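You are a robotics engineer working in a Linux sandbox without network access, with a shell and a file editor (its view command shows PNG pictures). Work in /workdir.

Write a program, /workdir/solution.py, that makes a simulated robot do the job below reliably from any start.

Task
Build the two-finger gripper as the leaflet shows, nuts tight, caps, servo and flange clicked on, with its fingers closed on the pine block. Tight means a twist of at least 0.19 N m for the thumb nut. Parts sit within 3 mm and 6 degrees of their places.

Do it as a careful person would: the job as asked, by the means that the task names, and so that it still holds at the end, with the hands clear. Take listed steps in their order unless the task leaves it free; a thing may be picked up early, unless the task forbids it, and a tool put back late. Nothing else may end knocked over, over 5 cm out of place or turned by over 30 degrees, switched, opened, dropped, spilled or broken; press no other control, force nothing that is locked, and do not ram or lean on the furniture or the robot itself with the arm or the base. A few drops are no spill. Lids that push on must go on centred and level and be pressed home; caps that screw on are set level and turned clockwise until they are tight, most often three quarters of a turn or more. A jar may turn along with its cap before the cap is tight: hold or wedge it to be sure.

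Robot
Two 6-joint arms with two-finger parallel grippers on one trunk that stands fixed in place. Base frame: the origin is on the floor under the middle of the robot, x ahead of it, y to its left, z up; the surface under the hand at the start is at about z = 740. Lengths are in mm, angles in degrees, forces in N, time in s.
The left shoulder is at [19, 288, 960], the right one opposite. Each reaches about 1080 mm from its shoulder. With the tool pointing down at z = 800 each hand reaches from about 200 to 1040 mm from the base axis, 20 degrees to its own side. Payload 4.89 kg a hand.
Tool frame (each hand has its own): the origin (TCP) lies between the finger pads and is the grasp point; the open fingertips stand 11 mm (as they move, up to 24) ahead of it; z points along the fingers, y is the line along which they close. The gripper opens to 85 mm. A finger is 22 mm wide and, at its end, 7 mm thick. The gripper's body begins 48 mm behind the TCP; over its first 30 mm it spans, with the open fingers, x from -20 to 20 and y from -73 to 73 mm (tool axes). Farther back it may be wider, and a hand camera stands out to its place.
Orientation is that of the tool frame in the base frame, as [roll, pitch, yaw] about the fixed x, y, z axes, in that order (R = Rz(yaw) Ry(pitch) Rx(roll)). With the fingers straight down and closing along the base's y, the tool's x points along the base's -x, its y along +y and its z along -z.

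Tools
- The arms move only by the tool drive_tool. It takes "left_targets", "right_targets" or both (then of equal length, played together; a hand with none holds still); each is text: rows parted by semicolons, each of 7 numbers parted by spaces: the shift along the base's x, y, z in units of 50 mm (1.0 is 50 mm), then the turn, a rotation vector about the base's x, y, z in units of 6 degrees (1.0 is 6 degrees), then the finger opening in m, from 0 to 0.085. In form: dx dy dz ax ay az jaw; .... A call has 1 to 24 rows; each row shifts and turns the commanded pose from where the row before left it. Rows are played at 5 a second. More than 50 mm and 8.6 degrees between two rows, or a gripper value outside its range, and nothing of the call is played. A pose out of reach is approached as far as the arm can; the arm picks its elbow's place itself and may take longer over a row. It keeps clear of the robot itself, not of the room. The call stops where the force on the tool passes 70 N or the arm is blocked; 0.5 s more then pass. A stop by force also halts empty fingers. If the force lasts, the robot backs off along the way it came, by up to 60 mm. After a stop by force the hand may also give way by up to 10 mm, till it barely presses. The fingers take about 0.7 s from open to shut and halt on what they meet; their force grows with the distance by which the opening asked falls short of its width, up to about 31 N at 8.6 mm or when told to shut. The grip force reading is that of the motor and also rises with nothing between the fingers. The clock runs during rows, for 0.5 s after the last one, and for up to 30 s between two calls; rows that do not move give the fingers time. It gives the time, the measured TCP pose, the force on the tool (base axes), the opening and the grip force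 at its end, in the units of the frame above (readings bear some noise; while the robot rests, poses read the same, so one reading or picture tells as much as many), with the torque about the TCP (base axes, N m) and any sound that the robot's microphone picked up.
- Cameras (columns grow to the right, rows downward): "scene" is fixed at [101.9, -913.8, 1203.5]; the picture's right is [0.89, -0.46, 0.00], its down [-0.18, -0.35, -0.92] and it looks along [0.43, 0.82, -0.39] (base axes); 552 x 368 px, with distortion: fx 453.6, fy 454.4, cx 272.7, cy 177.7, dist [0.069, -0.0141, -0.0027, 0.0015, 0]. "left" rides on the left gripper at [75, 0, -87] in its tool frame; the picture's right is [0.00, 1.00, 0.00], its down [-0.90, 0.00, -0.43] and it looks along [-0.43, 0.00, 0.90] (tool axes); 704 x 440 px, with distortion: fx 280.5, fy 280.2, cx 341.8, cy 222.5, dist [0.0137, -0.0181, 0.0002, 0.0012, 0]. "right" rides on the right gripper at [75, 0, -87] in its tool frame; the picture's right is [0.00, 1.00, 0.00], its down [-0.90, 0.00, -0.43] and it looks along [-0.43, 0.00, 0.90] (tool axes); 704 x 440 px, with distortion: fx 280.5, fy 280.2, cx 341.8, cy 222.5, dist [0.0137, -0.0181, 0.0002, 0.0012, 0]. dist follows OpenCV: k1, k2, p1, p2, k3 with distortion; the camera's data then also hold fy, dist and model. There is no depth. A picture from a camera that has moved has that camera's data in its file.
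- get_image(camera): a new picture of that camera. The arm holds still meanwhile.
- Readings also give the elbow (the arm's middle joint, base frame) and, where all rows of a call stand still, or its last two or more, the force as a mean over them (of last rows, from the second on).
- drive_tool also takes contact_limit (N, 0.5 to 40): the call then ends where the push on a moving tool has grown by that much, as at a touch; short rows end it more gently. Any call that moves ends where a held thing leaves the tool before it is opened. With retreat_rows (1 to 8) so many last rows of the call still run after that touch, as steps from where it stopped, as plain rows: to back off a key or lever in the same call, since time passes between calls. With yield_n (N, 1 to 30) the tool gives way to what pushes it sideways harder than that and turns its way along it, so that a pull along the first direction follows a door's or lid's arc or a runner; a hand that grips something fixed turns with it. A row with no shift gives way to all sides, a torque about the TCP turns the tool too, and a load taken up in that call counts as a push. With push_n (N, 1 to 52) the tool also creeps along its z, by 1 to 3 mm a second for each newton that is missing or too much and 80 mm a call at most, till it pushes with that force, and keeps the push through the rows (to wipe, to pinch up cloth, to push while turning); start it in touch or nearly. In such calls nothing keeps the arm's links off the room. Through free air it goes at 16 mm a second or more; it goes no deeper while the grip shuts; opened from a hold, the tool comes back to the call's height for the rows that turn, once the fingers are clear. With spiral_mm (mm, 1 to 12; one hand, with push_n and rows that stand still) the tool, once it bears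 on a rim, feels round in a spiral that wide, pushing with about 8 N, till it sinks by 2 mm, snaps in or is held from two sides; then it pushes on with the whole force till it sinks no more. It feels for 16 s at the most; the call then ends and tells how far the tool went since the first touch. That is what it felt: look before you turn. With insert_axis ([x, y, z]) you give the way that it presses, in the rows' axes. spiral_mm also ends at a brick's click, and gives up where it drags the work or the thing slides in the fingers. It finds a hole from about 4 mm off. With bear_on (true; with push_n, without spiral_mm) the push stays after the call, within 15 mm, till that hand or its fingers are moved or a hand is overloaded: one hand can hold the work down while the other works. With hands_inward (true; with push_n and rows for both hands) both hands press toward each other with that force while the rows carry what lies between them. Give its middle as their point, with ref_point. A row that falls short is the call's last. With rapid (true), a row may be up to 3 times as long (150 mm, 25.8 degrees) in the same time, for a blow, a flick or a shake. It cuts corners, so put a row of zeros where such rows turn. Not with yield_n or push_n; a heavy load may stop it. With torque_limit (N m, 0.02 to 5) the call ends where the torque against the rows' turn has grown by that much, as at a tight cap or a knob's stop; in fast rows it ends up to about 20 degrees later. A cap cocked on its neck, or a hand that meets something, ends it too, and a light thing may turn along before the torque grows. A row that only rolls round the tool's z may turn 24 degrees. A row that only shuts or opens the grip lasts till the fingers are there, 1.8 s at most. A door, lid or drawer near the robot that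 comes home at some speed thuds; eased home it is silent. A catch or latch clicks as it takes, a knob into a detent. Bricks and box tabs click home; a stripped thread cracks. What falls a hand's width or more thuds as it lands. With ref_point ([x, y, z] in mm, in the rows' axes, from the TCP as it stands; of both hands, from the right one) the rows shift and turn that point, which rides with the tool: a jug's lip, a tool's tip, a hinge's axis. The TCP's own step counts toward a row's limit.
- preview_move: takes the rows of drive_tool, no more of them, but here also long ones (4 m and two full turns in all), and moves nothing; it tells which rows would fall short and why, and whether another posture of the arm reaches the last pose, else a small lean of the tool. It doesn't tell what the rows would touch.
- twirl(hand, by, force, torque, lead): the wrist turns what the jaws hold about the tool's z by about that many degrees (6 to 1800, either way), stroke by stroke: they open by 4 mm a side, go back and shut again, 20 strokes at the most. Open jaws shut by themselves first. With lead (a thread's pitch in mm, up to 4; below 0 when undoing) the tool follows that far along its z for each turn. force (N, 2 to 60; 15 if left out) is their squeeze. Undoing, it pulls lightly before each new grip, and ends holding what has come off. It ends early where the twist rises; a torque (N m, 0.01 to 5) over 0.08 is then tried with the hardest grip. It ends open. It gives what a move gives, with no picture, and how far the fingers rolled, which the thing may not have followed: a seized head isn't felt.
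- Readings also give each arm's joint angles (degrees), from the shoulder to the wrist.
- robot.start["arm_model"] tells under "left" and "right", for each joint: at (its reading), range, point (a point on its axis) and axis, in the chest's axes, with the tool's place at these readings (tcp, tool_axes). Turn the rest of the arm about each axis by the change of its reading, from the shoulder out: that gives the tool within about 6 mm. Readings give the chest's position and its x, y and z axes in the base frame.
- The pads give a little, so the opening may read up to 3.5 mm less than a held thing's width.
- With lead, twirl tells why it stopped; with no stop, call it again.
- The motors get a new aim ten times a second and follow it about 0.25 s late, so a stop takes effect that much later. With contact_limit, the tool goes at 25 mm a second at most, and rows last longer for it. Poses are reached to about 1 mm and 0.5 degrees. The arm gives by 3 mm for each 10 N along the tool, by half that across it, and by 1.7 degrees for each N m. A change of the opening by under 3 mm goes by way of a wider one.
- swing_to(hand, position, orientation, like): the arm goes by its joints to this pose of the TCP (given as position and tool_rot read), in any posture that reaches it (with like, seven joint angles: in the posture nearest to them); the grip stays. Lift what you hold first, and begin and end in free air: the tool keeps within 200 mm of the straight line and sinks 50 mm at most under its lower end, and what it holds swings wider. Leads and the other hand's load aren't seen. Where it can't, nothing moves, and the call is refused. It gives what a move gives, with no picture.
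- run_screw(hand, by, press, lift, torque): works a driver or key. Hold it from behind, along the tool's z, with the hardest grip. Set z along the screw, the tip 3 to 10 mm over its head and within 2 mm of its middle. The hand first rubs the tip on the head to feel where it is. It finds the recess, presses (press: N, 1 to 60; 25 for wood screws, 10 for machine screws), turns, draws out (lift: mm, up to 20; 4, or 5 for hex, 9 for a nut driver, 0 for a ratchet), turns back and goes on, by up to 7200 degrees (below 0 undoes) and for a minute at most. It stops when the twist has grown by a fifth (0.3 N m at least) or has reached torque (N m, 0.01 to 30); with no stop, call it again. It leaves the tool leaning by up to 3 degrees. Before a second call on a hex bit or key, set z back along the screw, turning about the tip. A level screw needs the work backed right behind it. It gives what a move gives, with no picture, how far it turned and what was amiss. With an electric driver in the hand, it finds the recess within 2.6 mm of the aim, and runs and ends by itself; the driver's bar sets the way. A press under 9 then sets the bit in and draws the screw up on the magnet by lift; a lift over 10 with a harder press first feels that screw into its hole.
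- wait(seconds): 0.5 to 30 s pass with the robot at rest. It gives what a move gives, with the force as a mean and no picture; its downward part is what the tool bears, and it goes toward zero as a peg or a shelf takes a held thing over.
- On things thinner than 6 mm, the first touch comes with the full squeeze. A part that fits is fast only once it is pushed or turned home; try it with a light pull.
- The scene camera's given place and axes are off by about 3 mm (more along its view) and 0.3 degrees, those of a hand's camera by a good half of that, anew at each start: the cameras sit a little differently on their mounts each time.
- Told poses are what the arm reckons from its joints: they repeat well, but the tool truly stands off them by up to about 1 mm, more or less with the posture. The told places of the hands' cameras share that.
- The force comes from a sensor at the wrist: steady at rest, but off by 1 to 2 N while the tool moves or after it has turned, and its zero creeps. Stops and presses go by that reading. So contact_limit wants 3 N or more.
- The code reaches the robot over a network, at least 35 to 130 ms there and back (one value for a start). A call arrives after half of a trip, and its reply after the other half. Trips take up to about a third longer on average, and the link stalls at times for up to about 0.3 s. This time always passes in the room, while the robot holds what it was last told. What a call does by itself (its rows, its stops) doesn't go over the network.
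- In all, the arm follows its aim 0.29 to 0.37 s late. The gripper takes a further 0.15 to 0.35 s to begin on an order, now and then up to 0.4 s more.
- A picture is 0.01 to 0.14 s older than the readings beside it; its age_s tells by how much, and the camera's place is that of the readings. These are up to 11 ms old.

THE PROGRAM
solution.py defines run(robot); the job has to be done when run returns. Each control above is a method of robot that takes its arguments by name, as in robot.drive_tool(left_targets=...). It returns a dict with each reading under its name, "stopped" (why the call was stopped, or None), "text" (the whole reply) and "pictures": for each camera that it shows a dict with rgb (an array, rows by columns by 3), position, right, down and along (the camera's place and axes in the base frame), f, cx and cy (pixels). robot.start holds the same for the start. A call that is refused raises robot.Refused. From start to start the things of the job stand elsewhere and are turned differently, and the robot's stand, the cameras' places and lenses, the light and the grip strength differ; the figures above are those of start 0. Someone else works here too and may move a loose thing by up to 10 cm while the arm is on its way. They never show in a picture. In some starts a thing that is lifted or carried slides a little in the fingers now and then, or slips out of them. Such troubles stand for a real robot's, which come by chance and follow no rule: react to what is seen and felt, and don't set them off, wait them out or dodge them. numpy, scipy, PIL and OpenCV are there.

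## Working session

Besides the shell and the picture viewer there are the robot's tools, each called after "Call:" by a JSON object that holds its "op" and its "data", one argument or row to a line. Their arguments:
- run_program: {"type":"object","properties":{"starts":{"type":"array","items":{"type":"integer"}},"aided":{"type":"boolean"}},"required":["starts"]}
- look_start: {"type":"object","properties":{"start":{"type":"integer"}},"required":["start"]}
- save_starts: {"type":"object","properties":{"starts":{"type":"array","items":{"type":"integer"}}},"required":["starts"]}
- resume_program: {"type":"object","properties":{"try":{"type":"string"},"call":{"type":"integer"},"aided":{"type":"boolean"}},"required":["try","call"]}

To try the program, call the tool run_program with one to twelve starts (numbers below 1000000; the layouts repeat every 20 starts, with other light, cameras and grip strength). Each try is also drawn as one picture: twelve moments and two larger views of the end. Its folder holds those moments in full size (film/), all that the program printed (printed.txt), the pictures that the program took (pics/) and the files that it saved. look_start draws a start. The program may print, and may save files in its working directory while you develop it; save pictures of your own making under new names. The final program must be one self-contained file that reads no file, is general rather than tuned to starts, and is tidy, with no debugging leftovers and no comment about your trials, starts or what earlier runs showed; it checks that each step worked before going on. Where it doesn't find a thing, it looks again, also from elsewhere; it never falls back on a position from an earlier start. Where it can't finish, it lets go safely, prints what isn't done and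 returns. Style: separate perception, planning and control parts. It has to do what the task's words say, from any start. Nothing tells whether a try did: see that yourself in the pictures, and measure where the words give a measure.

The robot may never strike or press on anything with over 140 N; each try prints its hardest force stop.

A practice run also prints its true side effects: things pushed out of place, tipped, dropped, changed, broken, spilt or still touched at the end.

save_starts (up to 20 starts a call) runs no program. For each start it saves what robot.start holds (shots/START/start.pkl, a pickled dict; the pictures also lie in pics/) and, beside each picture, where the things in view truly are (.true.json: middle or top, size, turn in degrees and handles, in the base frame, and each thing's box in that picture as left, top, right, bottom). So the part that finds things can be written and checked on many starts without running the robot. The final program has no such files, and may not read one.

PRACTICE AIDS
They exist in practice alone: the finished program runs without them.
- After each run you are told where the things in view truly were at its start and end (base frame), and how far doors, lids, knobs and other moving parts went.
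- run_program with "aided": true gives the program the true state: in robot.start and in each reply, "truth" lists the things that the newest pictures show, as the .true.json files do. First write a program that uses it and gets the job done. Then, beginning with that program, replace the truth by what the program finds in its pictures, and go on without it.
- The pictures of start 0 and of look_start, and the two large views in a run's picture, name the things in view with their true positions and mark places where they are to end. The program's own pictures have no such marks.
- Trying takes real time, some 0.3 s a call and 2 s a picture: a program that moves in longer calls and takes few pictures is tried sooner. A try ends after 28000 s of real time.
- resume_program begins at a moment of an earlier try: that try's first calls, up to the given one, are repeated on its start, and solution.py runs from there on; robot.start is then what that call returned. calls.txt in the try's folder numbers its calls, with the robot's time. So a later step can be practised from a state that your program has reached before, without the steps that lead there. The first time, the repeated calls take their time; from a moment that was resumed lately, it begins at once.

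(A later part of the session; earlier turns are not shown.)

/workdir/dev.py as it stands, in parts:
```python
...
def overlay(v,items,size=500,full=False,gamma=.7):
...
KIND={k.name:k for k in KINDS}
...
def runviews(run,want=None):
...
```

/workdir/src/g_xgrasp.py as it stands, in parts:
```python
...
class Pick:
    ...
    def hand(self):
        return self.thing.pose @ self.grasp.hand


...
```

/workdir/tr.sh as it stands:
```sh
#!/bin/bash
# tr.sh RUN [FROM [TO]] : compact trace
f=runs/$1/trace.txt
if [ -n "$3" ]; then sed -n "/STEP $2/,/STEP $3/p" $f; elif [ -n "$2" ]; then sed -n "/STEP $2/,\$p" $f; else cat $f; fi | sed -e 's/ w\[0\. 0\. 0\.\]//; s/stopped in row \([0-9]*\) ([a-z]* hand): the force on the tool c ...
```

Call:
{"op": "run_program", "data": {
  "starts": [0,1,3,4,5,6,7,8]
}}

```text
start 0: the program ran to its end; ended at 1275 s after 578 calls; force stops 0; side effects: none; picture: runs/017_start0/film.png
truly, at the start (base frame, mm): blue gear link middle [634.0, 258.0, 754.0], turned -97.0 degrees; plain link middle [645.0, 93.0, 754.0], turned 78.0 degrees; blue finger middle [379.0, 376.0, 756.0], turned -88.0 degrees; finger pad middle [444.0, 510.0, 752.0], turned -44.0 degrees; red gear link middle [599.0, -393.0, 754.0], turned 5.0 degrees; plain link middle [332.0, -60.0, 754.0], turned -9.0 degrees; red finger middle [505.0, -260.0, 756.0], turned 20.0 degrees; finger pad middle [466.0, -498.0, 752.0], turned 132.0 degrees; drive pinion middle [352.0, -118.0, 752.0], turned 160.0 degrees; gear cover middle [626.0, 419.0, 747.0], turned -154.0 degrees; pine block middle [453.0, -404.0, 786.0], turned -92.0 degrees; pivot cap middle [360.0, 8.0, 748.0], turned 128.0 degrees; pivot cap middle [361.0, 192.0, 748.0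], turned 32.0 degrees; thumb nut middle [392.0, -207.0, 749.0], turned 164.0 degrees; pivot cap middle [369.0, -302.0, 748.0], turned -111.0 degrees; pivot cap middle [601.0, -325.0, 748.0], turned -31.0 degrees
truly, at the end (base frame, mm): blue gear link middle [528.0, 74.0, 770.0], turned -60.0 degrees; plain link middle [521.0, 29.0, 770.0], turned -60.0 degrees; blue finger middle [540.0, -12.0, 782.0], turned -90.0 degrees; finger pad middle [532.0, -56.0, 788.0], turned 90.0 degrees; red gear link middle [462.0, 75.0, 770.0], turned -121.0 degrees; plain link middle [469.0, 30.0, 770.0], turned -121.0 degrees; red finger middle [450.0, -11.0, 782.0], turned -89.0 degrees; finger pad middle [457.0, -56.0, 788.0], turned 90.0 degrees; gear cover middle [495.0, 103.0, 774.0], turned -90.0 degrees; pine block middle [495.0, -75.0, 796.0], turned -90.0 degrees; pivot cap middle [443.0, 43.0, 784.0], turned -176.0 degrees; pivot cap middle [534.0, 5.0, 784.0], turned -23.0 degrees; thumb nut middle [495.0, 172.0, 783.0], turned 178.0 degrees; pivot cap middle [455.0, 6.0, 784.0], turned 34.0 degrees; pivot cap middle [546.0, 42.0, 784.0], turned -26.0 degrees; thumb nut middle [495.0, 32.0, 783.0], turned -87.0 degrees
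trouble 329 the blue finger doesn't go home
trouble 478 the red pad doesn't go home
calls 578 step end real 1759

start 1: the program ran to its end; ended at 1384 s after 609 calls; force stops 0; side effects: none; picture: runs/017_start1/film.png
truly, at the start (base frame, mm): blue gear link middle [573.0, 322.0, 754.0], turned 66.0 degrees; plain link middle [736.0, 205.0, 754.0], turned 49.0 degrees; blue finger middle [426.0, 165.0, 756.0], turned -52.0 degrees; finger pad middle [639.0, 157.0, 752.0], turned 169.0 degrees; red gear link middle [426.0, -309.0, 754.0], turned 66.0 degrees; plain link middle [489.0, -498.0, 754.0], turned 19.0 degrees; red finger middle [437.0, -415.0, 756.0], turned -14.0 degrees; finger pad middle [510.0, -571.0, 752.0], turned -170.0 degrees; drive pinion middle [446.0, 309.0, 752.0], turned -40.0 degrees; gear cover middle [642.0, 482.0, 747.0], turned -172.0 degrees; pine block middle [683.0, -336.0, 786.0], turned 115.0 degrees; pivot cap middle [739.0, 139.0, 748.0], turned -163.0 degrees; pivot cap middle [593.0, 208.0, 748.0], turned 4.0 degrees; thumb nut middle [417.0, 255.0, 749.0], turned -7.0 degrees; pivot cap middle [384.0, -34.0, 748.0], turned 179.0 degrees; pivot cap middle [471.0, -17.0, 748.0], turned 3.0 degrees
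truly, at the end (base frame, mm): blue gear link middle [629.0, -26.0, 770.0], turned -59.0 degrees; plain link middle [569.0, -71.0, 770.0], turned -120.0 degrees; blue finger middle [641.0, -111.0, 782.0], turned -91.0 degrees; finger pad middle [632.0, -155.0, 788.0], turned -90.0 degrees; red gear link middle [562.0, -26.0, 770.0], turned -120.0 degrees; plain link middle [621.0, -71.0, 770.0], turned -59.0 degrees; red finger middle [550.0, -112.0, 782.0], turned -90.0 degrees; finger pad middle [557.0, -156.0, 788.0], turned -90.0 degrees; gear cover middle [595.0, 2.0, 774.0], turned -90.0 degrees; pine block middle [595.0, -175.0, 796.0], turned 90.0 degrees; pivot cap middle [635.0, -94.0, 784.0], turned -128.0 degrees; pivot cap middle [648.0, -57.0, 784.0], turned -13.0 degrees; thumb nut middle [595.0, 72.0, 783.0], turned -153.0 degrees; pivot cap middle [543.0, -58.0, 784.0], turned -110.0 degrees; pivot cap middle [555.0, -95.0, 784.0], turned -10.0 degrees; thumb nut middle [595.0, -68.0, 783.0], turned 57.0 degrees
trouble 80 the red gear link doesn't go home
trouble 112 the blue gear link slipped
trouble 154 the plain link slipped
trouble 451 the front red cap doesn't go home
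calls 609 step end real 1948

start 3: the program ran to its end; ended at 1226 s after 533 calls; force stops 0; side effects: none; picture: runs/017_start3/film.png
truly, at the start (base frame, mm): blue gear link middle [619.0, 290.0, 754.0], turned -122.0 degrees; plain link middle [277.0, 235.0, 754.0], turned -96.0 degrees; blue finger middle [385.0, 208.0, 756.0], turned 179.0 degrees; finger pad middle [523.0, 271.0, 752.0], turned 28.0 degrees; red gear link middle [633.0, -309.0, 754.0], turned 46.0 degrees; plain link middle [376.0, -200.0, 754.0], turned -56.0 degrees; red finger middle [416.0, -402.0, 756.0], turned -106.0 degrees; finger pad middle [311.0, -325.0, 752.0], turned 118.0 degrees; drive pinion middle [349.0, 86.0, 752.0], turned -88.0 degrees; gear cover middle [401.0, 356.0, 747.0], turned -144.0 degrees; pine block middle [653.0, -506.0, 786.0], turned 2.0 degrees; pivot cap middle [638.0, 16.0, 748.0], turned -140.0 degrees; pivot cap middle [497.0, 169.0, 748.0], turned -98.0 degrees; thumb nut middle [616.0, 129.0, 749.0], turned 143.0 degrees; pivot cap middle [385.0, -32.0, 748.0], turned -129.0 degrees; pivot cap middle [366.0, -139.0, 748.0], turned 51.0 degrees
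truly, at the end (base frame, mm): blue gear link middle [528.0, -26.0, 770.0], turned -59.0 degrees; plain link middle [469.0, -70.0, 770.0], turned -121.0 degrees; blue finger middle [540.0, -111.0, 782.0], turned -91.0 degrees; finger pad middle [457.0, -155.0, 788.0], turned -90.0 degrees; red gear link middle [462.0, -25.0, 770.0], turned -121.0 degrees; plain link middle [521.0, -70.0, 770.0], turned -60.0 degrees; red finger middle [449.0, -111.0, 782.0], turned -90.0 degrees; finger pad middle [532.0, -156.0, 788.0], turned 90.0 degrees; gear cover middle [495.0, 2.0, 774.0], turned -90.0 degrees; pine block middle [494.0, -175.0, 796.0], turned 90.0 degrees; pivot cap middle [535.0, -94.0, 784.0], turned -153.0 degrees; pivot cap middle [443.0, -57.0, 784.0], turned 124.0 degrees; thumb nut middle [495.0, -68.0, 783.0], turned 104.0 degrees; pivot cap middle [455.0, -94.0, 784.0], turned -131.0 degrees; pivot cap middle [547.0, -57.0, 784.0], turned 20.0 degrees; thumb nut middle [495.0, 72.0, 783.0], turned 170.0 degrees
trouble 183 the thumb nut slipped
trouble 201 the thumb nut slipped
trouble 265 the flange slipped
calls 533 step end real 1700

start 4: the program ran to its end; ended at 1173 s after 484 calls; force stops 0; side effects: none; picture: runs/017_start4/film.png
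truly, at the start (base frame, mm): blue gear link middle [666.0, 301.0, 754.0], turned 8.0 degrees; plain link middle [580.0, 242.0, 754.0], turned 92.0 degrees; blue finger middle [494.0, 173.0, 756.0], turned -102.0 degrees; finger pad middle [413.0, 395.0, 752.0], turned -30.0 degrees; red gear link middle [661.0, -362.0, 754.0], turned -167.0 degrees; plain link middle [457.0, -537.0, 754.0], turned -161.0 degrees; red finger middle [527.0, -455.0, 756.0], turned -87.0 degrees; finger pad middle [474.0, -343.0, 752.0], turned -13.0 degrees; drive pinion middle [415.0, -105.0, 752.0], turned 158.0 degrees; gear cover middle [420.0, 193.0, 747.0], turned -89.0 degrees; pine block middle [729.0, -537.0, 786.0], turned 39.0 degrees; pivot cap middle [451.0, 47.0, 748.0], turned 22.0 degrees; pivot cap middle [598.0, 375.0, 748.0], turned 71.0 degrees; thumb nut middle [502.0, 296.0, 749.0], turned -5.0 degrees; pivot cap middle [479.0, -11.0, 748.0], turned 174.0 degrees; pivot cap middle [475.0, -432.0, 748.0], turned -18.0 degrees
truly, at the end (base frame, mm): blue gear link middle [628.0, -76.0, 770.0], turned -61.0 degrees; plain link middle [620.0, -121.0, 770.0], turned -61.0 degrees; blue finger middle [639.0, -162.0, 782.0], turned -90.0 degrees; finger pad middle [632.0, -207.0, 788.0], turned 90.0 degrees; red gear link middle [562.0, -75.0, 770.0], turned -120.0 degrees; plain link middle [569.0, -121.0, 770.0], turned -120.0 degrees; red finger middle [550.0, -161.0, 782.0], turned -90.0 degrees; finger pad middle [557.0, -206.0, 788.0], turned 90.0 degrees; gear cover middle [594.0, -47.0, 774.0], turned -90.0 degrees; pine block middle [594.0, -225.0, 796.0], turned 90.0 degrees; pivot cap middle [544.0, -107.0, 784.0], turned 93.0 degrees; pivot cap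 middle [645.0, -108.0, 784.0], turned 13.0 degrees; thumb nut middle [595.0, -118.0, 783.0], turned -59.0 degrees; pivot cap middle [634.0, -145.0, 784.0], turned 131.0 degrees; pivot cap middle [555.0, -144.0, 784.0], turned 68.0 degrees; thumb nut middle [595.0, 22.0, 783.0], turned 160.0 degrees
calls 484 step end real 1580

start 5: the program ran to its end; ended at 1134 s after 493 calls; force stops 0; side effects: none; picture: runs/017_start5/film.png
truly, at the start (base frame, mm): blue gear link middle [602.0, 268.0, 754.0], turned 118.0 degrees; plain link middle [662.0, -93.0, 754.0], turned -68.0 degrees; blue finger middle [433.0, 262.0, 756.0], turned -75.0 degrees; finger pad middle [394.0, 136.0, 752.0], turned 0.0 degrees; red gear link middle [619.0, -269.0, 754.0], turned -131.0 degrees; plain link middle [351.0, -253.0, 754.0], turned -90.0 degrees; red finger middle [577.0, -485.0, 756.0], turned 55.0 degrees; finger pad middle [392.0, -539.0, 752.0], turned 37.0 degrees; drive pinion middle [514.0, 277.0, 752.0], turned -75.0 degrees; gear cover middle [429.0, 433.0, 747.0], turned -20.0 degrees; pine block middle [436.0, -402.0, 786.0], turned 85.0 degrees; pivot cap middle [366.0, 298.0, 748.0], turned 41.0 degrees; pivot cap middle [353.0, 259.0, 748.0], turned -175.0 degrees; thumb nut middle [377.0, -56.0, 749.0], turned -78.0 degrees; pivot cap middle [407.0, -120.0, 748.0], turned 53.0 degrees; pivot cap middle [451.0, -282.0, 748.0], turned -66.0 degrees
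truly, at the end (base frame, mm): blue gear link middle [579.0, 24.0, 770.0], turned -58.0 degrees; plain link middle [571.0, -20.0, 770.0], turned -59.0 degrees; blue finger middle [591.0, -61.0, 782.0], turned -91.0 degrees; finger pad middle [582.0, -105.0, 788.0], turned -90.0 degrees; red gear link middle [512.0, 24.0, 770.0], turned -120.0 degrees; plain link middle [519.0, -21.0, 770.0], turned -120.0 degrees; red finger middle [500.0, -62.0, 782.0], turned -90.0 degrees; finger pad middle [507.0, -106.0, 788.0], turned 90.0 degrees; gear cover middle [545.0, 52.0, 774.0], turned -90.0 degrees; pine block middle [545.0, -125.0, 796.0], turned 90.0 degrees; pivot cap middle [598.0, -7.0, 784.0], turned -30.0 degrees; pivot cap middle [585.0, -44.0, 784.0], turned 143.0 degrees; thumb nut middle [545.0, -18.0, 783.0], turned -89.0 degrees; pivot cap middle [506.0, -45.0, 784.0], turned -6.0 degrees; pivot cap middle [493.0, -8.0, 784.0], turned -38.0 degrees; thumb nut middle [545.0, 122.0, 783.0], turned -117.0 degrees
calls 493 step end real 1591

start 6: the program ran to its end; ended at 1131 s after 469 calls; force stops 0; side effects: none; picture: runs/017_start6/film.png
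truly, at the start (base frame, mm): blue gear link middle [738.0, 333.0, 754.0], turned 31.0 degrees; plain link middle [727.0, 26.0, 754.0], turned 117.0 degrees; blue finger middle [537.0, 233.0, 756.0], turned -120.0 degrees; finger pad middle [400.0, -81.0, 752.0], turned 27.0 degrees; red gear link middle [699.0, -302.0, 754.0], turned -87.0 degrees; plain link middle [409.0, -183.0, 754.0], turned 90.0 degrees; red finger middle [692.0, -494.0, 756.0], turned -119.0 degrees; finger pad middle [452.0, 53.0, 752.0], turned 105.0 degrees; drive pinion middle [384.0, -277.0, 752.0], turned -137.0 degrees; gear cover middle [534.0, 418.0, 747.0], turned 142.0 degrees; pine block middle [516.0, -504.0, 786.0], turned -19.0 degrees; pivot cap middle [646.0, 182.0, 748.0], turned -54.0 degrees; pivot cap middle [390.0, 125.0, 748.0], turned 157.0 degrees; thumb nut middle [486.0, -141.0, 749.0], turned 162.0 degrees; pivot cap middle [368.0, -167.0, 748.0], turned -118.0 degrees; pivot cap middle [462.0, -378.0, 748.0], turned -33.0 degrees
truly, at the end (base frame, mm): blue gear link middle [628.0, -26.0, 770.0], turned -59.0 degrees; plain link middle [621.0, -71.0, 770.0], turned -60.0 degrees; blue finger middle [641.0, -111.0, 782.0], turned -91.0 degrees; finger pad middle [557.0, -155.0, 788.0], turned 90.0 degrees; red gear link middle [562.0, -25.0, 770.0], turned -121.0 degrees; plain link middle [569.0, -70.0, 770.0], turned -121.0 degrees; red finger middle [549.0, -111.0, 782.0], turned -89.0 degrees; finger pad middle [632.0, -156.0, 788.0], turned 90.0 degrees; gear cover middle [595.0, 2.0, 774.0], turned -90.0 degrees; pine block middle [595.0, -174.0, 796.0], turned 90.0 degrees; pivot cap middle [635.0, -94.0, 784.0], turned -110.0 degrees; pivot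 cap middle [543.0, -57.0, 784.0], turned -176.0 degrees; thumb nut middle [595.0, -68.0, 783.0], turned 146.0 degrees; pivot cap middle [647.0, -57.0, 784.0], turned 125.0 degrees; pivot cap middle [555.0, -94.0, 784.0], turned 116.0 degrees; thumb nut middle [595.0, 72.0, 783.0], turned 10.0 degrees
calls 469 step end real 1518

start 7: the program ran to its end; ended at 1183 s after 514 calls; force stops 0; side effects: none; picture: runs/017_start7/film.png
truly, at the start (base frame, mm): blue gear link middle [514.0, 304.0, 754.0], turned -6.0 degrees; plain link middle [639.0, 130.0, 754.0], turned -63.0 degrees; blue finger middle [354.0, 383.0, 756.0], turned 103.0 degrees; finger pad middle [345.0, 252.0, 752.0], turned -75.0 degrees; red gear link middle [602.0, -346.0, 754.0], turned -80.0 degrees; plain link middle [407.0, -335.0, 754.0], turned 126.0 degrees; red finger middle [411.0, -248.0, 756.0], turned 178.0 degrees; finger pad middle [289.0, -231.0, 752.0], turned 132.0 degrees; drive pinion middle [298.0, 122.0, 752.0], turned 108.0 degrees; gear cover middle [553.0, 427.0, 747.0], turned 166.0 degrees; pine block middle [451.0, -498.0, 786.0], turned -17.0 degrees; pivot cap middle [407.0, 360.0, 748.0], turned -92.0 degrees; pivot cap middle [564.0, 223.0, 748.0], turned 145.0 degrees; thumb nut middle [369.0, 32.0, 749.0], turned 81.0 degrees; pivot cap middle [393.0, 201.0, 748.0], turned 39.0 degrees; pivot cap middle [650.0, -210.0, 748.0], turned 43.0 degrees
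truly, at the end (base frame, mm): blue gear link middle [529.0, 25.0, 770.0], turned -58.0 degrees; plain link middle [522.0, -20.0, 770.0], turned -58.0 degrees; blue finger middle [542.0, -61.0, 782.0], turned -90.0 degrees; finger pad middle [534.0, -105.0, 788.0], turned 90.0 degrees; red gear link middle [462.0, 24.0, 770.0], turned -120.0 degrees; plain link middle [469.0, -21.0, 770.0], turned -120.0 degrees; red finger middle [450.0, -62.0, 782.0], turned -89.0 degrees; finger pad middle [458.0, -106.0, 788.0], turned 90.0 degrees; gear cover middle [495.0, 52.0, 774.0], turned -90.0 degrees; pine block middle [496.0, -125.0, 796.0], turned 90.0 degrees; pivot cap middle [548.0, -7.0, 784.0], turned -39.0 degrees; pivot cap middle [444.0, -8.0, 784.0], turned 169.0 degrees; thumb nut middle [495.0, 122.0, 783.0], turned 163.0 degrees; pivot cap middle [456.0, -45.0, 784.0], turned 19.0 degrees; pivot cap middle [536.0, -44.0, 784.0], turned 81.0 degrees; thumb nut middle [495.0, -18.0, 783.0], turned -122.0 degrees
trouble 56 the red gear link slipped
calls 514 step end real 1620

start 8: the program ran to its end; ended at 1131 s after 470 calls; force stops 0; side effects: none; picture: runs/017_start8/film.png
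truly, at the start (base frame, mm): blue gear link middle [699.0, 241.0, 754.0], turned -142.0 degrees; plain link middle [440.0, 11.0, 754.0], turned -167.0 degrees; blue finger middle [407.0, 324.0, 756.0], turned -61.0 degrees; finger pad middle [494.0, 438.0, 752.0], turned 122.0 degrees; red gear link middle [420.0, -273.0, 754.0], turned -98.0 degrees; plain link middle [568.0, -381.0, 754.0], turned -82.0 degrees; red finger middle [446.0, -426.0, 756.0], turned -76.0 degrees; finger pad middle [513.0, -325.0, 752.0], turned 160.0 degrees; drive pinion middle [728.0, -111.0, 752.0], turned -110.0 degrees; gear cover middle [667.0, 387.0, 747.0], turned 134.0 degrees; pine block middle [620.0, -567.0, 786.0], turned 8.0 degrees; pivot cap middle [421.0, 146.0, 748.0], turned -74.0 degrees; pivot cap middle [530.0, 177.0, 748.0], turned 126.0 degrees; thumb nut middle [493.0, 294.0, 749.0], turned -44.0 degrees; pivot cap middle [647.0, -337.0, 748.0], turned -62.0 degrees; pivot cap middle [600.0, -300.0, 748.0], turned -73.0 degrees
truly, at the end (base frame, mm): blue gear link middle [628.0, -26.0, 770.0], turned -60.0 degrees; plain link middle [621.0, -71.0, 770.0], turned -60.0 degrees; blue finger middle [640.0, -112.0, 782.0], turned -91.0 degrees; finger pad middle [557.0, -155.0, 788.0], turned -90.0 degrees; red gear link middle [562.0, -25.0, 770.0], turned -121.0 degrees; plain link middle [569.0, -70.0, 770.0], turned -121.0 degrees; red finger middle [549.0, -111.0, 782.0], turned -90.0 degrees; finger pad middle [632.0, -157.0, 788.0], turned 90.0 degrees; gear cover middle [595.0, 3.0, 774.0], turned -90.0 degrees; pine block middle [594.0, -175.0, 796.0], turned 90.0 degrees; pivot cap middle [554.0, -94.0, 784.0], turned -49.0 degrees; pivot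 cap middle [543.0, -57.0, 784.0], turned 152.0 degrees; thumb nut middle [595.0, 72.0, 783.0], turned -18.0 degrees; pivot cap middle [634.0, -95.0, 784.0], turned -43.0 degrees; pivot cap middle [646.0, -58.0, 784.0], turned -69.0 degrees; thumb nut middle [595.0, -68.0, 783.0], turned 171.0 degrees
calls 470 step end real 1543
```

```bash
cd /workdir && cp solution.py tmp/sol_017.py
for s in 0 1 3 4 5 6 7 8; do echo "== $s"; awk '/^STEP/{st=$0} /^ held/{ gsub(/[][]/," "); m=0; for(i=2;i<=7;i++){v=$i<0?-$i:$i; if(v>m)m=v}; if(m>1.2||$8<0.5) print st": "$0 } /TROUBLE|RELAY/{print st": "$0}' runs/017_start$s/trace.txt | sed -e 's/ real [0-9]* cpu [0-9]*//; s/  */ /g; s/STEP //' | cut -c1-140; done
```

```text
== 0
flange call 229: pick right [ 303.58 -346.16 765.02] yaw -26 tilt 12 cost 29.3 gap 6 pinch [-12.54 -0. 19.15] 180 RELAY
flange call 229: pick right [ 304.41 -345. 765.02] yaw -26 tilt 12 cost 27.2 gap 6 pinch [-12.54 -0. 19.15] 180 RELAY
blue finger call 300: held 0.14 -0.11 0.63 0.05 3.95 -0.41 0.56
blue finger call 300: held -0.45 -0.16 0.57 0.05 4.06 -0.25 0.61
blue finger call 300: TROUBLE 329 the blue finger doesn't go home
red pad call 446: held -1.61 -0.06 -0.36 -0.01 0.49 0.07 0.51
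red pad call 446: TROUBLE 478 the red pad doesn't go home
== 1
red gear link call 47: held 0.3 0.11 0.05 -0.01 0.3 0.21 0.09
red gear link call 47: held 0.17 0.21 0.05 -0. 0.13 -0.09 0.08
red gear link call 47: held 0.46 -0.01 0.01 0.01 0.03 -0.24 0.09
red gear link call 47: TROUBLE 80 the red gear link doesn't go home
blue gear link call 102: TROUBLE 112 the blue gear link slipped
red plain link call 145: TROUBLE 154 the plain link slipped
blue plain link call 184: pick right [ 474. -459.51 753.37] yaw 43 tilt 0 cost 35.8 gap 6 pinch [8. 0. 2.] 0 RELAY
blue plain link call 184: pick right [ 474.44 -459.4 753.37] yaw 43 tilt 0 cost 33.9 gap 6 pinch [8. 0. 2.] 0 RELAY
gear cover call 243: held 0.03 0.05 -0.09 -0.01 -0.18 -0.14 0.49
front red cap call 418: held -1.82 0.03 -0.11 -0. 0.14 -0. 0.69
front red cap call 418: TROUBLE 451 the front red cap doesn't go home
== 3
blue gear link call 65: held -0.09 -0.04 -0.46 0.02 -2.31 0.21 0.79
blue plain link call 105: pick right [ 375.42 -199.69 752.87] yaw 3 tilt 0 cost 40.0 gap 6 pinch [55. 0. 12.] 60 RELAY
blue plain link call 105: pick right [ 375.85 -199.8 752.87] yaw 4 tilt 0 cost 37.9 gap 6 pinch [55. 0. 12.] 60 RELAY
rear thumb nut call 174: TROUBLE 183 the thumb nut slipped
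rear thumb nut call 174: TROUBLE 201 the thumb nut slipped
flange call 256: pick right [ 535.39 -508.26 764.62] yaw -29 tilt 0 cost 26.4 gap 6 pinch [-5.9 0. 12. ] -90 RELAY
flange call 256: pick right [ 535.53 -508.81 764.62] yaw -29 tilt 0 cost 25.7 gap 6 pinch [-5.9 0. 12. ] -90 RELAY
flange call 256: TROUBLE 265 the flange slipped
red finger call 313: held -0.17 0. -0.31 0.02 -1.27 -0.06 0.83
== 4
gear cover call 143: held 0.11 0.04 0.12 -0.03 -0.12 0.14 0.39
== 5
blue gear link call 67: held -0.18 -0.02 -0.62 0.01 -3.15 0.15 0.76
flange call 218: held 0.09 -0. -0.02 0. 0.55 -0.06 0.37
blue finger call 282: held -0.12 -0.14 -0.48 -0.04 -2.17 -0.14 0.84
== 6
front thumb nut call 194: held 1.37 -0.03 0.15 0. -0.24 -0. 0.81
== 7
red gear link call 47: TROUBLE 56 the red gear link slipped
blue gear link call 84: held -0.08 -0. -0.48 0.03 -2.61 -0.1 0.75
rear thumb nut call 193: held -1.79 0.06 -0.18 -0. 0.17 -0. 0.65
flange call 239: held 0.18 0.01 -0.05 0. 0.59 0.02 0.48
== 8
```

```bash
cd /workdir && W=150 ./tr.sh 017_start0 "blue finger" "rear red cap" | grep -v " n1 d.*j[0-9.]* -> " | head -42; echo; W=150 ./tr.sh 017_start0 "red pad" "blue pad" | grep -v " n1 d.*j[0-9.]* -> " | head -40
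```

```text
STEP blue finger call 300 real 1079 cpu 34
 pick left [378.07 377.85 755.02] yaw -88 tilt 0 cost 15.8 gap 6 pinch [ 98.6 -13.9 13. ] 0 
 301 t830.1 r n19 d[ 11.84 -570.39 180.86] w[ 0.22 0.08 45.52] j85.0 -> [ 460.8 -620.8 1038.7] y-43.4 F [-0.3, 0.7, 0.1] o 85.1 0.1 
 302 t834.8 l n20 d[ -88.16 -286.8 -207.31] w[ 0. 0. -131.75] j85.0 -> [373.4 333.1 833.2] y-87.4 F [-0.2, 0.5, -0.1] o 85.1 0.1 
 303 LOOK 62 ['look_from', 'approach', 'fetch']
 pick left [379.01 376.84 755.02] yaw -88 tilt 0 cost 12.7 gap 6 pinch [ 98.6 -13.9 13. ] 0 
 304 t837.2 l n4 d[ 0.86 -1. -25. ] w[ 0. 0. -0.1] j19.0 -> [374.8 332.2 807.7] y-87.4 F [-0.1, 0.0, 0.7] o 18.9 0.0 
 settled [-0.27 0.23 -0.99] [0.1 0.1 0.03]
 306 t840.2 l n7 d[ 0. 0. -30.99] j19.0 {'cl': 5.0} -> [373.9 331.9 777. ] y-87.9 F [0.2, -0.1, 0.3] o 18.9 0.1 
 307 t841.8 l n3 d[0. 0. 0.] j0.0 -> [374. 331.9 776.6] y-87.9 F [-0.3, 0.1, -0.3] o 8.0 30.9 
 308 t842.9 l n2 d[ 0. 0. 14.] j0.0 -> [373.4 331.9 791.1] y-87.9 F [-0.5, -0.1, -1.6] o 8.0 30.8 
 309 LOOK 63 ['take', 'fetch', 'do']
 held [-0.06 -0.1 0.1 -0. 0.2 -0.06] 0.89
 310 t849.2 l n24 d[ 172.26 -380.26 51.38] w[-0.43 -0.41 -0.85] j0.0 -> [545.6 -48.2 842.1] y-88.3 F [-0.6, 0.2, -0.9] o 8.0 30.5 
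 311 t850.4 l n3 d[ 0. 0. -12.] j0.0 {'cl': 12} -> [545.7 -48.8 830.7] y-88.3 F [0.2, -0.1, -0.5] o 8.0 31.0 
 312 LOOK 64 ['line_up', 'h', 'mount']
 held [-0.14 -0.11 -0.1 -0.02 -0.57 -0.1 ] 0.86
 bed [ 0.04 -0.09 0.01 -0.01 0.01 -0.07] 0.89
 mounted blue gear link [-0.25 24.05 16.3 ] 41.60 was [-0.25 24.05 16.3 ] 42.95 0.53
 mounted blue plain link [37.09 12.02 16.3 ] 43.45 was [37.07 12.01 16.3 ] 43.91 0.57
 goal [545.27 -49.81 802.91] -88.38 tilt 0.36
 settled [-0.73 0.29 -1.29] [-0.05 0.38 -0.58]
 314 t854.9 l n14 d[ 0. 0. -26.79] j0.0 {'cl': 7} -> [545.9 -50.3 804.6] y-88.0 F [-0.4, 0.3, 1.2] o 8.0 31.1 STOP r14 
 315 t856.9 l n6 d[ 0. 0. -7.69] j0.0 {'cl': 15} -> [546.2 -50. 804.6] y-88.0 F [0.1, -0.3, -0.1] o 8.0 30.5 STOP r6 
 316 t858.6 l n5 d[ 0. 0. 24.9] j0.0 {'cl': 12} -> [546.1 -50.1 829.6] y-88.0 F [-0.1, 0.1, -1.7] o 8.0 30.8 
 317 LOOK 65 ['line_up', 'h', 'mount']
 held [ 0.14 -0.11 0.63 0.05 3.95 -0.41] 0.56
 bed [-0.05 -0.03 -0.09 -0.01 0. -0.06] 0.88
 mounted blue gear link [-0.25 24.05 16.3 ] 41.55 was [-0.25 24.05 16.3 ] 41.60 0.45
 mounted blue plain link [37.08 12.01 16.3 ] 43.24 was [37.09 12.02 16.3 ] 43.45 0.54
 goal [544.98 -48.29 802.14] -88.09 tilt 3.59
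 settled [-0.62 0.01 -0.16] [ 0.09 0.44 -0.52]
 319 t862.5 l n13 d[ 0. 0. -25.66] j0.0 {'cl': 7} -> [546.1 -48.8 808.2] y-87.7 F [-0.1, 0.3, -0.5] o 8.0 30.6 STOP r11 
 320 t865.0 l n9 d[ 0. 0. -12.06] j0.0 {'cl': 15} -> [546. -49. 804.7] y-87.8 F [0.5, -0.1, 0.1] o 8.0 30.5 STOP r9 
 321 t866.7 l n5 d[ 0. 0. 23.85] j0.0 {'cl': 12} -> [545.7 -48.6 828.6] y-87.8 F [-0.2, -0.1, -1.9] o 8.0 31.1 
 322 LOOK 66 ['line_up', 'h', 'mount']
 held [-0.45 -0.16 0.57 0.05 4.06 -0.25] 0.61
 bed [-0.21 -0.12 0.11 -0. 0.01 -0.08] 0.88
 mounted blue gear link [-0.25 24.05 16.3 ] 41.78 was [-0.25 24.05 16.3 ] 41.55 0.41
 mounted blue plain link [37.09 12. 16.3 ] 43.75 was [37.08 12.01 16.3 ] 43.24 0.50
 goal [545.47 -47.22 801.68] -87.67 tilt 7.65
 settled [ 0.47 -0.02 -0.02] [-0.04 -0.08 0.05]

STEP red pad call 446 real 1428 cpu 43
 pick right [ 464.64 -498.49 751.02] yaw 131 tilt 0 cost 4.1 gap 6 pinch [0. 0. 6.] 0 
 447 t1053.7 l n20 d[-83.67 610.18 180.99] w[ 0.01 0.11 102.37] j85.0 -> [ 460.8 620.1 1039.1] y44.4 F [2.0, 4.0, 2.2] o 85.1 0.2 
 448 t1059.5 r n24 d[ 4.54 121.71 -214.38] w[ 0. 0. 175.42] j85.0 -> [ 464.6 -499.1 824.8] y132.2 F [-0.8, 0.2, 0.4] o 85.1 0.2 
 450 LOOK 87 ['look_from', 'approach', 'fetch']
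 pick right [ 465.12 -497.46 751.02] yaw 131 tilt 0 cost 0.8 gap 6 pinch [0. 0. 6.] 0 
 451 t1062.2 r n5 d[ 0.48 1.03 -25. ] w[0. 0. 0.04] j31.8 -> [ 465.4 -498.4 800.2] y132.1 F [-0.4, 0.7, 0.3] o 31.7 0.2 
 settled [ 0.72 0.34 -0.67] [ 0.07 0.07 -0.11]
 453 t1065.1 r n7 d[ 0. 0. -30.67] j31.8 {'cl': 5.0} -> [ 464.6 -497.7 769.6] y131.6 F [-0.3, 0.2, 0.9] o 31.7 0.0 
 454 t1067.2 r n3 d[0. 0. 0.] j7.8 -> [ 464.6 -497.7 769.6] y131.6 F [-0.1, 0.0, 0.8] o 20.0 30.4 
 455 t1068.2 r n2 d[ 0. 0. 14.] j7.8 -> [ 464.5 -497.8 783.1] y131.6 F [-0.1, -0.2, -0.6] o 20.0 30.3 
 456 LOOK 88 ['take', 'fetch', 'do']
 held [ 0.59 0.06 0.01 0.01 -0.03 0. ] 0.71
 457 t1074.2 r n24 d[ 48.42 305.5 13.41] w[ -0.13 -0.07 -28.9 ] j7.8 -> [ 512.8 -192. 796.4] y102.7 F [-0.1, 0.3, -0.1] o 20.0 30.4 
 458 t1076.9 r n10 d[-64.79 141.1 51.52] w[ -0.06 -0.01 -12.12] j7.8 -> [447.9 -50.8 848.3] y90.8 F [-0.2, 0.0, -0.1] o 20.0 31.0 
 459 t1078.2 r n3 d[ 0. 0. -12.] j7.8 {'cl': 12} -> [448.3 -50.8 836.2] y90.8 F [0.2, 0.0, 0.2] o 20.0 31.0 
 460 LOOK 89 ['line_up', 'h', 'mount']
 held [-0.16 -0.01 -0.05 0.01 -0.08 0.03] 0.74
 bed [-0.09 0.19 -0.14 -0.01 0.02 0.01] 0.93
 mounted red finger [ 41.03 -59.89 26.3 ] -0.27 was [ 40.88 -60.2 26.3 ] -0.10 0.76
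 goal [448.47 -49.92 805.81] 89.78 tilt 0.22
 settled [-0.43 -0.32 0.31] [-0.02 -0.29 -0.02]
 464 t1084.6 r n15 d[ 0. 0. -28.7] j7.8 {'cl': 7} -> [448.4 -49.8 809. ] y89.8 F [0.0, 0.3, 0.4] o 20.0 30.6 STOP r15 
 465 t1086.4 r n7 d[ 0. 0. -9.19] j7.8 {'cl': 15} -> [448.6 -49.7 808.9] y89.8 F [-0.1, 0.3, 0.9] o 20.0 30.6 STOP r6 
 466 t1088.3 r n6 d[-0.43 -0.62 26.99] w[-0.19 -0.03 0.61] j7.8 {'cl': 12} -> [448.3 -50.3 835.8] y90.3 F [-0.1, -0.1, -1.0] o 20.0 30.8 
 467 LOOK 90 ['line_up', 'h', 'mount']
 held [-1.11 0. -0.19 0.01 -0.02 -0.02] 0.57
 bed [-0.14 0.11 -0.22 -0. 0.03 0.02] 0.92
 mounted red finger [ 41.68 -59.59 26.3 ] -0.68 was [ 41.03 -59.89 26.3 ] -0.27 0.76
 goal [448.02 -49.63 805.91] 89.41 tilt 0.23
 settled [0.42 0.27 0.01] [-0.03 0.21 0. ]
 470 t1093.5 r n15 d[ 0. 0. -28.99] j7.8 {'cl': 7} -> [447.9 -49.7 809.1] y89.4 F [0.0, -0.2, 0.2] o 20.0 30.9 STOP r14 
 471 t1095.4 r n7 d[ 0. 0. -9.19] j7.8 {'cl': 15} -> [448.1 -49.7 809.1] y89.4 F [0.5, 0.3, 0.8] o 20.0 30.7 STOP r6 
 472 t1097.2 r n6 d[-0.66 -0.62 26.84] w[-0.21 0.32 0.71] j7.8 {'cl': 12} -> [447.3 -50.7 836.1] y89.9 F [0.1, -0.3, -0.5] o 20.0 30.9 
 473 LOOK 91 ['line_up', 'h', 'mount']
 held [-1.61 -0.06 -0.36 -0.01 0.49 0.07] 0.51
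 bed [-0.34 0.18 -0.12 0.01 0.03 0.04] 0.92
 mounted red finger [ 41.25 -59.39 26.3 ] -0.92 was [ 41.68 -59.59 26.3 ] -0.68 0.74
 goal [447.58 -47.76 806.37] 89.10 tilt 0.26
 settled [ 0.18 0.34 -0.23] [ 0.16 -0.08 -0.1 ]
```

```bash
cd /workdir && W=150 ./tr.sh 017_start1 "red gear link" "blue gear link" | grep -v " n1 d.*j[0-9.]* -> " | head -24; echo; W=150 ./tr.sh 017_start1 "front red cap" "rear blue cap" | grep -v " n1 d.*j[0-9.]* -> " | head -40
```

```text
STEP red gear link call 47 real 153 cpu 19
 pick right [ 425.86 -309.06 753.37] yaw 66 tilt 0 cost 5.5 gap 6 pinch [39. 0. 1.5] 0 
 48 t112.4 r n18 d[-159.54 -302.38 -3.79] w[ 0. 0. -91.29] j85.0 -> [ 434.1 -290.9 819.8] y66.3 F [-0.1, 1.0, 0.2] o 85.2 0.0 
 49 LOOK 16 ['look_from', 'approach', 'fetch']
 pick right [ 426.11 -308.93 753.37] yaw 66 tilt 0 cost 2.8 gap 6 pinch [39. 0. 1.5] 0 
 50 t114.7 r n4 d[ 0.36 0.09 -15. ] w[ 0. 0. -0.32] j28.0 -> [ 434.7 -290.8 804.6] y65.9 F [-0.4, 0.7, 0.3] o 28.3 0.1 
 settled [-0.2 0.86 0.73] [-0.08 -0.18 0.27]
 52 t118.1 r n8 d[ 0. 0. -39.27] j28.0 {'cl': 5.0} -> [ 434. -289.9 766. ] y66.3 F [-0.1, -0.2, 0.0] o 28.3 0.1 
 53 t120.0 r n3 d[0. 0. 0.] j4.0 -> [ 433.9 -289.9 766. ] y66.3 F [0.2, 0.3, 0.1] o 16.0 43.7 
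 54 t121.2 r n2 d[ 0. 0. 14.] j4.0 -> [ 434. -290. 779.6] y66.3 F [-0.1, 0.1, -0.7] o 16.0 44.1 
 55 LOOK 17 ['take', 'fetch', 'do']
 held [-0.02 0.05 0.23 -0.03 0.12 0.17] 0.80
 56 t127.4 r n24 d[ 90.72 236.61 24.2 ] w[ 0.12 -0.13 -182.74] j4.0 -> [525.7 -53. 803.5] y-116.7 F [-0.2, 5.3, -2.0] o 8.1 34.8 
 57 t129.0 r n4 d[19.8 14.15 7.81] w[ -0.02 -0.01 -15.89] j4.0 -> [544.7 -38.9 811.3] y-132.6 F [-0.1, 5.6, -1.6] o 8.1 35.1 
 58 t130.4 r n3 d[ 0. 0. -12.] j4.0 {'cl': 12} -> [544.7 -38.4 800.6] y-132.6 F [-0.8, -0.7, 2.3] o 8.1 34.4 
 59 LOOK 18 ['line_up', 'h', 'mount']
 held [ 0.3 0.11 0.05 -0.01 0.3 0.21] 0.09
 bed [ 0. 0.01 0.08 -0.02 0.01 -0.01] 0.80
 goal [545.06 -38.09 782.09] -132.48 tilt 0.44
 settled [-0.14 0.11 -0.61] [0.22 0.14 0.12]
 61 t132.7 r n9 d[ 0. 0. -17.6] j4.0 {'cl': 7} -> [544.8 -37.9 795.4] y-132.6 F [0.2, 0.3, 1.2] o 8.1 34.2 STOP r3 
 62 t134.6 r n13 d[ 0. 0. -19.3] j4.0 {'cl': 15} -> [544.5 -38.1 795.1] y-132.6 F [-0.2, 0.0, 0.7] o 8.1 34.7 STOP r6 
 63 t135.5 r n1 d[0. 0. 5.] j4.0 {'cl': 12} -> [544.8 -38.2 799.3] y-132.6 F [-0.1, 0.0, -0.5] o 8.1 34.5 
 64 LOOK 19 ['line_up', 'h', 'mount']

STEP front red cap call 418 real 1426 cpu 46
 pick left [593.78 208.15 746.87] yaw 0 tilt 0 cost 5.0 gap 6 pinch [0. 0. 3.] 0 
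 419 t1057.1 l n10 d[ 59.72 258.47 -36.16] w[-0.01 0.25 31. ] j85.0 -> [593. 208.2 821.9] y0.3 F [0.7, -0.7, -0.6] o 85.2 0.0 
 420 LOOK 88 ['look_from', 'approach', 'fetch']
 pick left [593.78 208.44 746.87] yaw 0 tilt 0 cost 3.5 gap 6 pinch [0. 0. 3.] 0 
 421 t1059.9 l n4 d[ 0.01 0.29 -35. ] j28.0 -> [593.1 208.1 786.5] y0.3 F [-0.2, -0.4, 0.5] o 28.3 0.0 
 settled [0.61 0.02 0.43] [-0.1 0.1 -0.3]
 423 t1062.4 l n4 d[ 0. 0. -19.57] j28.0 {'cl': 5.0} -> [593.6 208.6 767.5] y0.3 F [0.3, -0.6, -0.2] o 28.3 0.0 
 424 t1064.4 l n3 d[0. 0. 0.] j4.0 -> [593.6 208.6 767.5] y-0.2 F [-0.2, -0.6, -0.1] o 16.0 43.6 
 425 t1065.6 l n2 d[ 0. 0. 14.] j4.0 -> [593.5 208.5 780.5] y-0.2 F [0.0, -0.7, -0.6] o 16.0 43.8 
 426 LOOK 89 ['take', 'fetch', 'do']
 held [ 0.02 0.07 -0.03 -0. 0.08 -0. ] 0.66
 427 t1071.2 l n21 d[ -48.87 -296.19 51.27] w[ -0.21 0.12 -30.72] j4.0 -> [544.8 -87.5 831.9] y-30.9 F [-0.3, 0.5, -0.9] o 15.6 44.0 
 428 t1072.6 l n3 d[ 0. 0. -12.] j4.0 {'cl': 12} -> [544.8 -87.4 820.7] y-30.9 F [-0.2, 0.4, 0.2] o 15.6 43.8 
 429 LOOK 90 ['line_up', 'h', 'mount']
 held [-1.82 0.03 -0.11 -0. 0.14 -0. ] 0.69
 bed [-0.14 0.33 0.24 0.02 -0.04 -0.04] 0.81
 mounted red finger [ 42.28 -60.66 26.3 ] -0.36 was [ 40.66 -59.97 26.3 ] -0.87 0.64
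 goal [547.02 -89.29 804.19] -30.49 tilt 0.34
 settled [-0.38 -0.29 -0.01] [ 0.29 0.02 -0.09]
 432 t1076.4 l n8 d[ 0. 0. -15.51] j4.0 {'cl': 7} -> [547. -88.6 812.6] y-30.4 F [0.2, 1.4, 0.7] o 15.6 44.0 STOP r5 
 433 t1079.5 l n10 d[ 0. 0. -14.41] j4.0 {'cl': 15} -> [547.2 -88.7 806.3] y-30.3 F [0.4, 0.4, 1.3] o 15.6 43.8 STOP heard: snap | r10 
 434 t1082.0 l n9 d[ 0. 0. -13.31] j4.0 {'cl': 28} -> [548. -89.8 805.8] y-30.4 F [-5.2, 4.8, 27.3] o 15.6 43.6 
 435 t1083.8 l n5 d[-0.24 -0.6 12.83] j4.0 -> [547.9 -89.7 806.1] y-30.4 F [1.9, 1.1, 1.7] o 15.6 43.4 
 436 t1085.1 l n3 d[-0.98 0.51 14.89] w[-0.19 0.06 0.07] j4.0 {'cl': 12} -> [546.8 -89.5 820.4] y-30.4 F [1.0, 0.3, -0.7] o 15.6 44.3 heard: pop
 437 LOOK 91 ['line_up', 'h', 'mount']
 held [-0.13 0.01 -0.01 -0. 0.1 -0. ] 0.67
 bed [ 0.16 0.08 0.15 0.02 -0.03 -0.06] 0.83
 mounted red finger [ 42.21 -59.85 26.3 ] -0.22 was [ 42.28 -60.66 26.3 ] -0.36 0.60
 goal [548.3 -89.49 804.11] -30.36 tilt 0.43
 settled [ 0.1 -0.19 0.21] [ 0.16 -0.01 0.04]
 439 t1088.5 l n8 d[ 0. 0. -15.29] j4.0 {'cl': 7} -> [548.1 -89.3 806.1] y-30.4 F [-0.9, 0.0, 2.1] o 15.6 43.4 STOP heard: snap | r8 
 440 t1090.6 l n6 d[ 0. 0. -7.99] j4.0 {'cl': 15} -> [548.3 -89.5 806.1] y-30.3 F [0.0, 0.5, 1.0] o 15.6 44.0 STOP r6 
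 441 t1093.1 l n9 d[ 0. 0. -13.19] j4.0 {'cl': 28} -> [548.4 -89.8 805.8] y-30.3 F [-2.8, 3.3, 26.7] o 15.6 43.7 
 442 t1094.9 l n5 d[ 0.1 -0.31 12.94] j4.0 -> [548.3 -89.8 806.1] y-30.4 F [3.4, 0.4, 1.4] o 15.6 44.0 
 443 t1096.2 l n3 d[-0.1 0.31 14.81] j4.0 {'cl': 12} -> [548. -89.7 820.1] y-30.4 F [-0.7, 0.4, -0.4] o 15.6 43.7 heard: pop
 444 LOOK 92 ['line_up', 'h', 'mount']
 held [ 0. 0. -0. -0. 0.11 -0. ] 0.67
 bed [ 0.25 0.25 0.1 0.02 -0.03 -0.05] 0.82
 mounted red finger [ 42.81 -59.28 26.3 ] -0.00 was [ 42.21 -59.85 26.3 ] -0.22 0.62
```

```bash
cd /workdir && for s in 1 3 7; do echo == $s; grep -B5 -A14 "TROUBLE.*slipped" runs/017_start$s/trace.txt | grep "left the tool\|TROUBLE\| pick\|  0\. 14\.\] " | sed -e 's/ M \[[^]]*\]//; s/  */ /g; s/; the commanded.*//' | cut -c1-210 | awk '/ pick/{if(p)next; p=1} !/ pick/{p=0} {print}'; done; W=150 ./tr.sh 017_start0 "red pad" "blue pad" | grep -v " n1 d.*j[0-9.]* -> " | tail -14
```

```text
== 1
 110 t206.7 l n2 d[ 0. 0. 14.] w[0. 0. 0.] j4.0 -> [581.7 340.3 779.5] y66.1 F [0.0, -0.5, -1.8] o 16.0 44.0 
 112 t209.8 l n21 d[ 63.78 -378.57 31.59] w[ -0.04 0.19 -113.78] j4.0 -> [657.4 181.2 803.7] y16.6 F [-1.2, 0.9, -1.0] o 4.4 0.0 STOP stopped in row 11 (left hand): the held thing left the tool
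TROUBLE 112 the blue gear link slipped
 pick left [600.05 254.7 753.37] yaw 40 tilt 0 cost 4.5 gap 6 pinch [35. 0. 1.5] 0 
 152 t281.1 r n2 d[ 0. 0. 14.] w[0. 0. 0.] j4.0 -> [ 515.6 -488.4 778.4] y18.0 F [-0.1, 0.1, -0.3] o 16.0 43.4 
 154 t284.1 r n24 d[ 22.04 392.52 43.01] w[ -0.01 -0.02 -147.8 ] j4.0 -> [ 469.5 -385.2 809.5] y-17.8 F [0.2, 1.1, -0.5] o 4.0 0.1 STOP stopped in row 10 (right hand): the held thing left the tool
TROUBLE 154 the plain link slipped
 pick left [735.69 204.6 753.37] yaw 49 tilt 0 cost 18.9 gap 6 pinch [55. 0. 1.5] 0 
== 3
 181 t338.2 l n2 d[ 0. 0. 14.] w[0. 0. 0.] j13.7 -> [320.6 -60.6 781.1] y-104.9 F [0.2, -0.6, -1.0] o 26.0 28.7 
 183 t341.5 l n14 d[174.02 133.17 49.44] w[-0.09 0.11 74.99] j13.7 -> [422.3 54.5 812.2] y-51.3 F [-2.2, -0.9, 0.4] o 13.6 0.0 STOP stopped in row 11 (left hand): the held thing left the tool
TROUBLE 183 the thumb nut slipped
 pick left [338.95 15.96 747.62] yaw -165 tilt 0 cost 0.8 gap 6 pinch [0. 0. 4.] -165 
 199 t370.9 l n2 d[ 0. 0. 14.] w[0. 0. 0.] j13.7 -> [340. 17.3 781.7] y-165.3 F [0.2, -0.6, -0.7] o 24.0 28.4 
 201 t374.2 l n20 d[155.77 54.58 48.82] w[ 0.27 0.09 135.07] j13.7 -> [344.7 144.8 782.1] y-109.0 F [0.2, -0.4, 1.4] o 13.6 0.1 STOP stopped in row 10 (left hand): the held thing left the tool
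TROUBLE 201 the thumb nut slipped
 pick left [359.14 128.48 747.62] yaw -150 tilt 0 cost 0.7 gap 6 pinch [0. 0. 4.] -150 
 263 t788.9 r n2 d[ 0. 0. 14.] w[0. 0. 0.] j19.4 -> [ 535.8 -508.5 787.6] y-29.2 F [0.4, -0.3, -1.6] o 30.8 29.0 
TROUBLE 265 the flange slipped
 pick right [ 513.89 -504.82 764.62] yaw -120 tilt 0 cost 1.3 gap 6 pinch [2.5 0. 6. ] 180 
== 7
 54 t114.7 r n2 d[ 0. 0. 14.] w[0. 0. 0.] j4.0 -> [ 605.3 -366.1 779.2] y99.2 F [0.1, -0.2, -0.6] o 16.1 29.5 
 56 t118.6 r n22 d[-160.38 378.27 31.55] w[ 0.15 -0.12 -51.68] j4.0 -> [ 456.8 -172.6 804.3] y70.2 F [-0.3, -0.8, 1.0] o 4.9 0.1 STOP stopped in row 14 (right hand): the held thing left the tool
TROUBLE 56 the red gear link slipped
 pick right [ 522.64 -236.75 753.67] yaw 83 tilt 0 cost 4.9 gap 6 pinch [39. 0. 1.5] 180 
 494 LOOK 94 ['line_up', 'h', 'mount']
 held [ 0. 0.03 -0.03 -0. -0.11 0.11] 0.73
 bed [-0.17 0.23 -0.36 -0. 0.03 0.03] 0.92
 mounted red finger [ 40.71 -59.81 26.3 ] -0.70 was [ 41.25 -59.39 26.3 ] -0.92 0.73
 goal [447.79 -49.67 805. ] 89.24 tilt 0.50
 settled [0.09 0.03 0.3 ] [ 0.2 -0.27 -0.56]
 497 t1133.4 r n15 d[ 0. 0. -28.7] j7.8 {'cl': 7} -> [447.5 -49.6 824.5] y89.8 F [0.4, 0.2, -0.4] o 20.0 30.7 STOP r6 
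 498 t1137.9 r n17 d[ 0. 0. -25.5] j7.8 {'cl': 15} -> [447.4 -49.7 805.3] y89.5 F [0.5, -0.2, 0.7] o 20.0 31.1 STOP r17 
 501 t1141.1 r n2 d[-0.09 0.18 30. ] j25.8 -> [447.3 -50.5 835. ] y89.5 F [0.0, 0.2, -0.4] o 25.9 0.1 
 502 t1142.8 r n5 d[ 0.48 -0.15 24.7 ] w[-0.16 0.22 0.44] j85.0 -> [446.8 -50.9 859.1] y90.0 F [-0.2, -0.2, -0.9] o 85.1 0.0 
 503 LOOK 95 ['look_from', 'mount', 'do']
 bed [-0.18 -0.06 -0.22 0. 0.01 -0. ] 0.92
 mounted red pad [140.47 -47.75 36.3 ] 179.38 was [139.47 -47.12 36.3 ] 179.30 0.83
STEP blue pad call 503 real 1575 cpu 47
```

```bash
cd /workdir && cat > t17.py <<'EOF'
from dev import *
# t17.py RUN:k ... : held overlays
ims=[]
for a in sys.argv[1:]:
    run,ks=a.split(':'); ks=[int(k) for k in ks.split(',')]; V=runviews(run)
    for k in ks:
        v=V[k]; L=v.load
        ims.append(overlay(v,[(KIND[L['kind']].model,v.hand@L['held'],[])],size=350))
while len(ims)%4: ims.append(ims[0]*0)
Image.fromarray(np.vstack([np.hstack(ims[k:k+4]) for k in range(0,len(ims),4)])).save('tmp/a.png')
EOF
python t17.py 017_start1:17,18,89,90 017_start0:88,89,90,91
```

```text
(no output)
```

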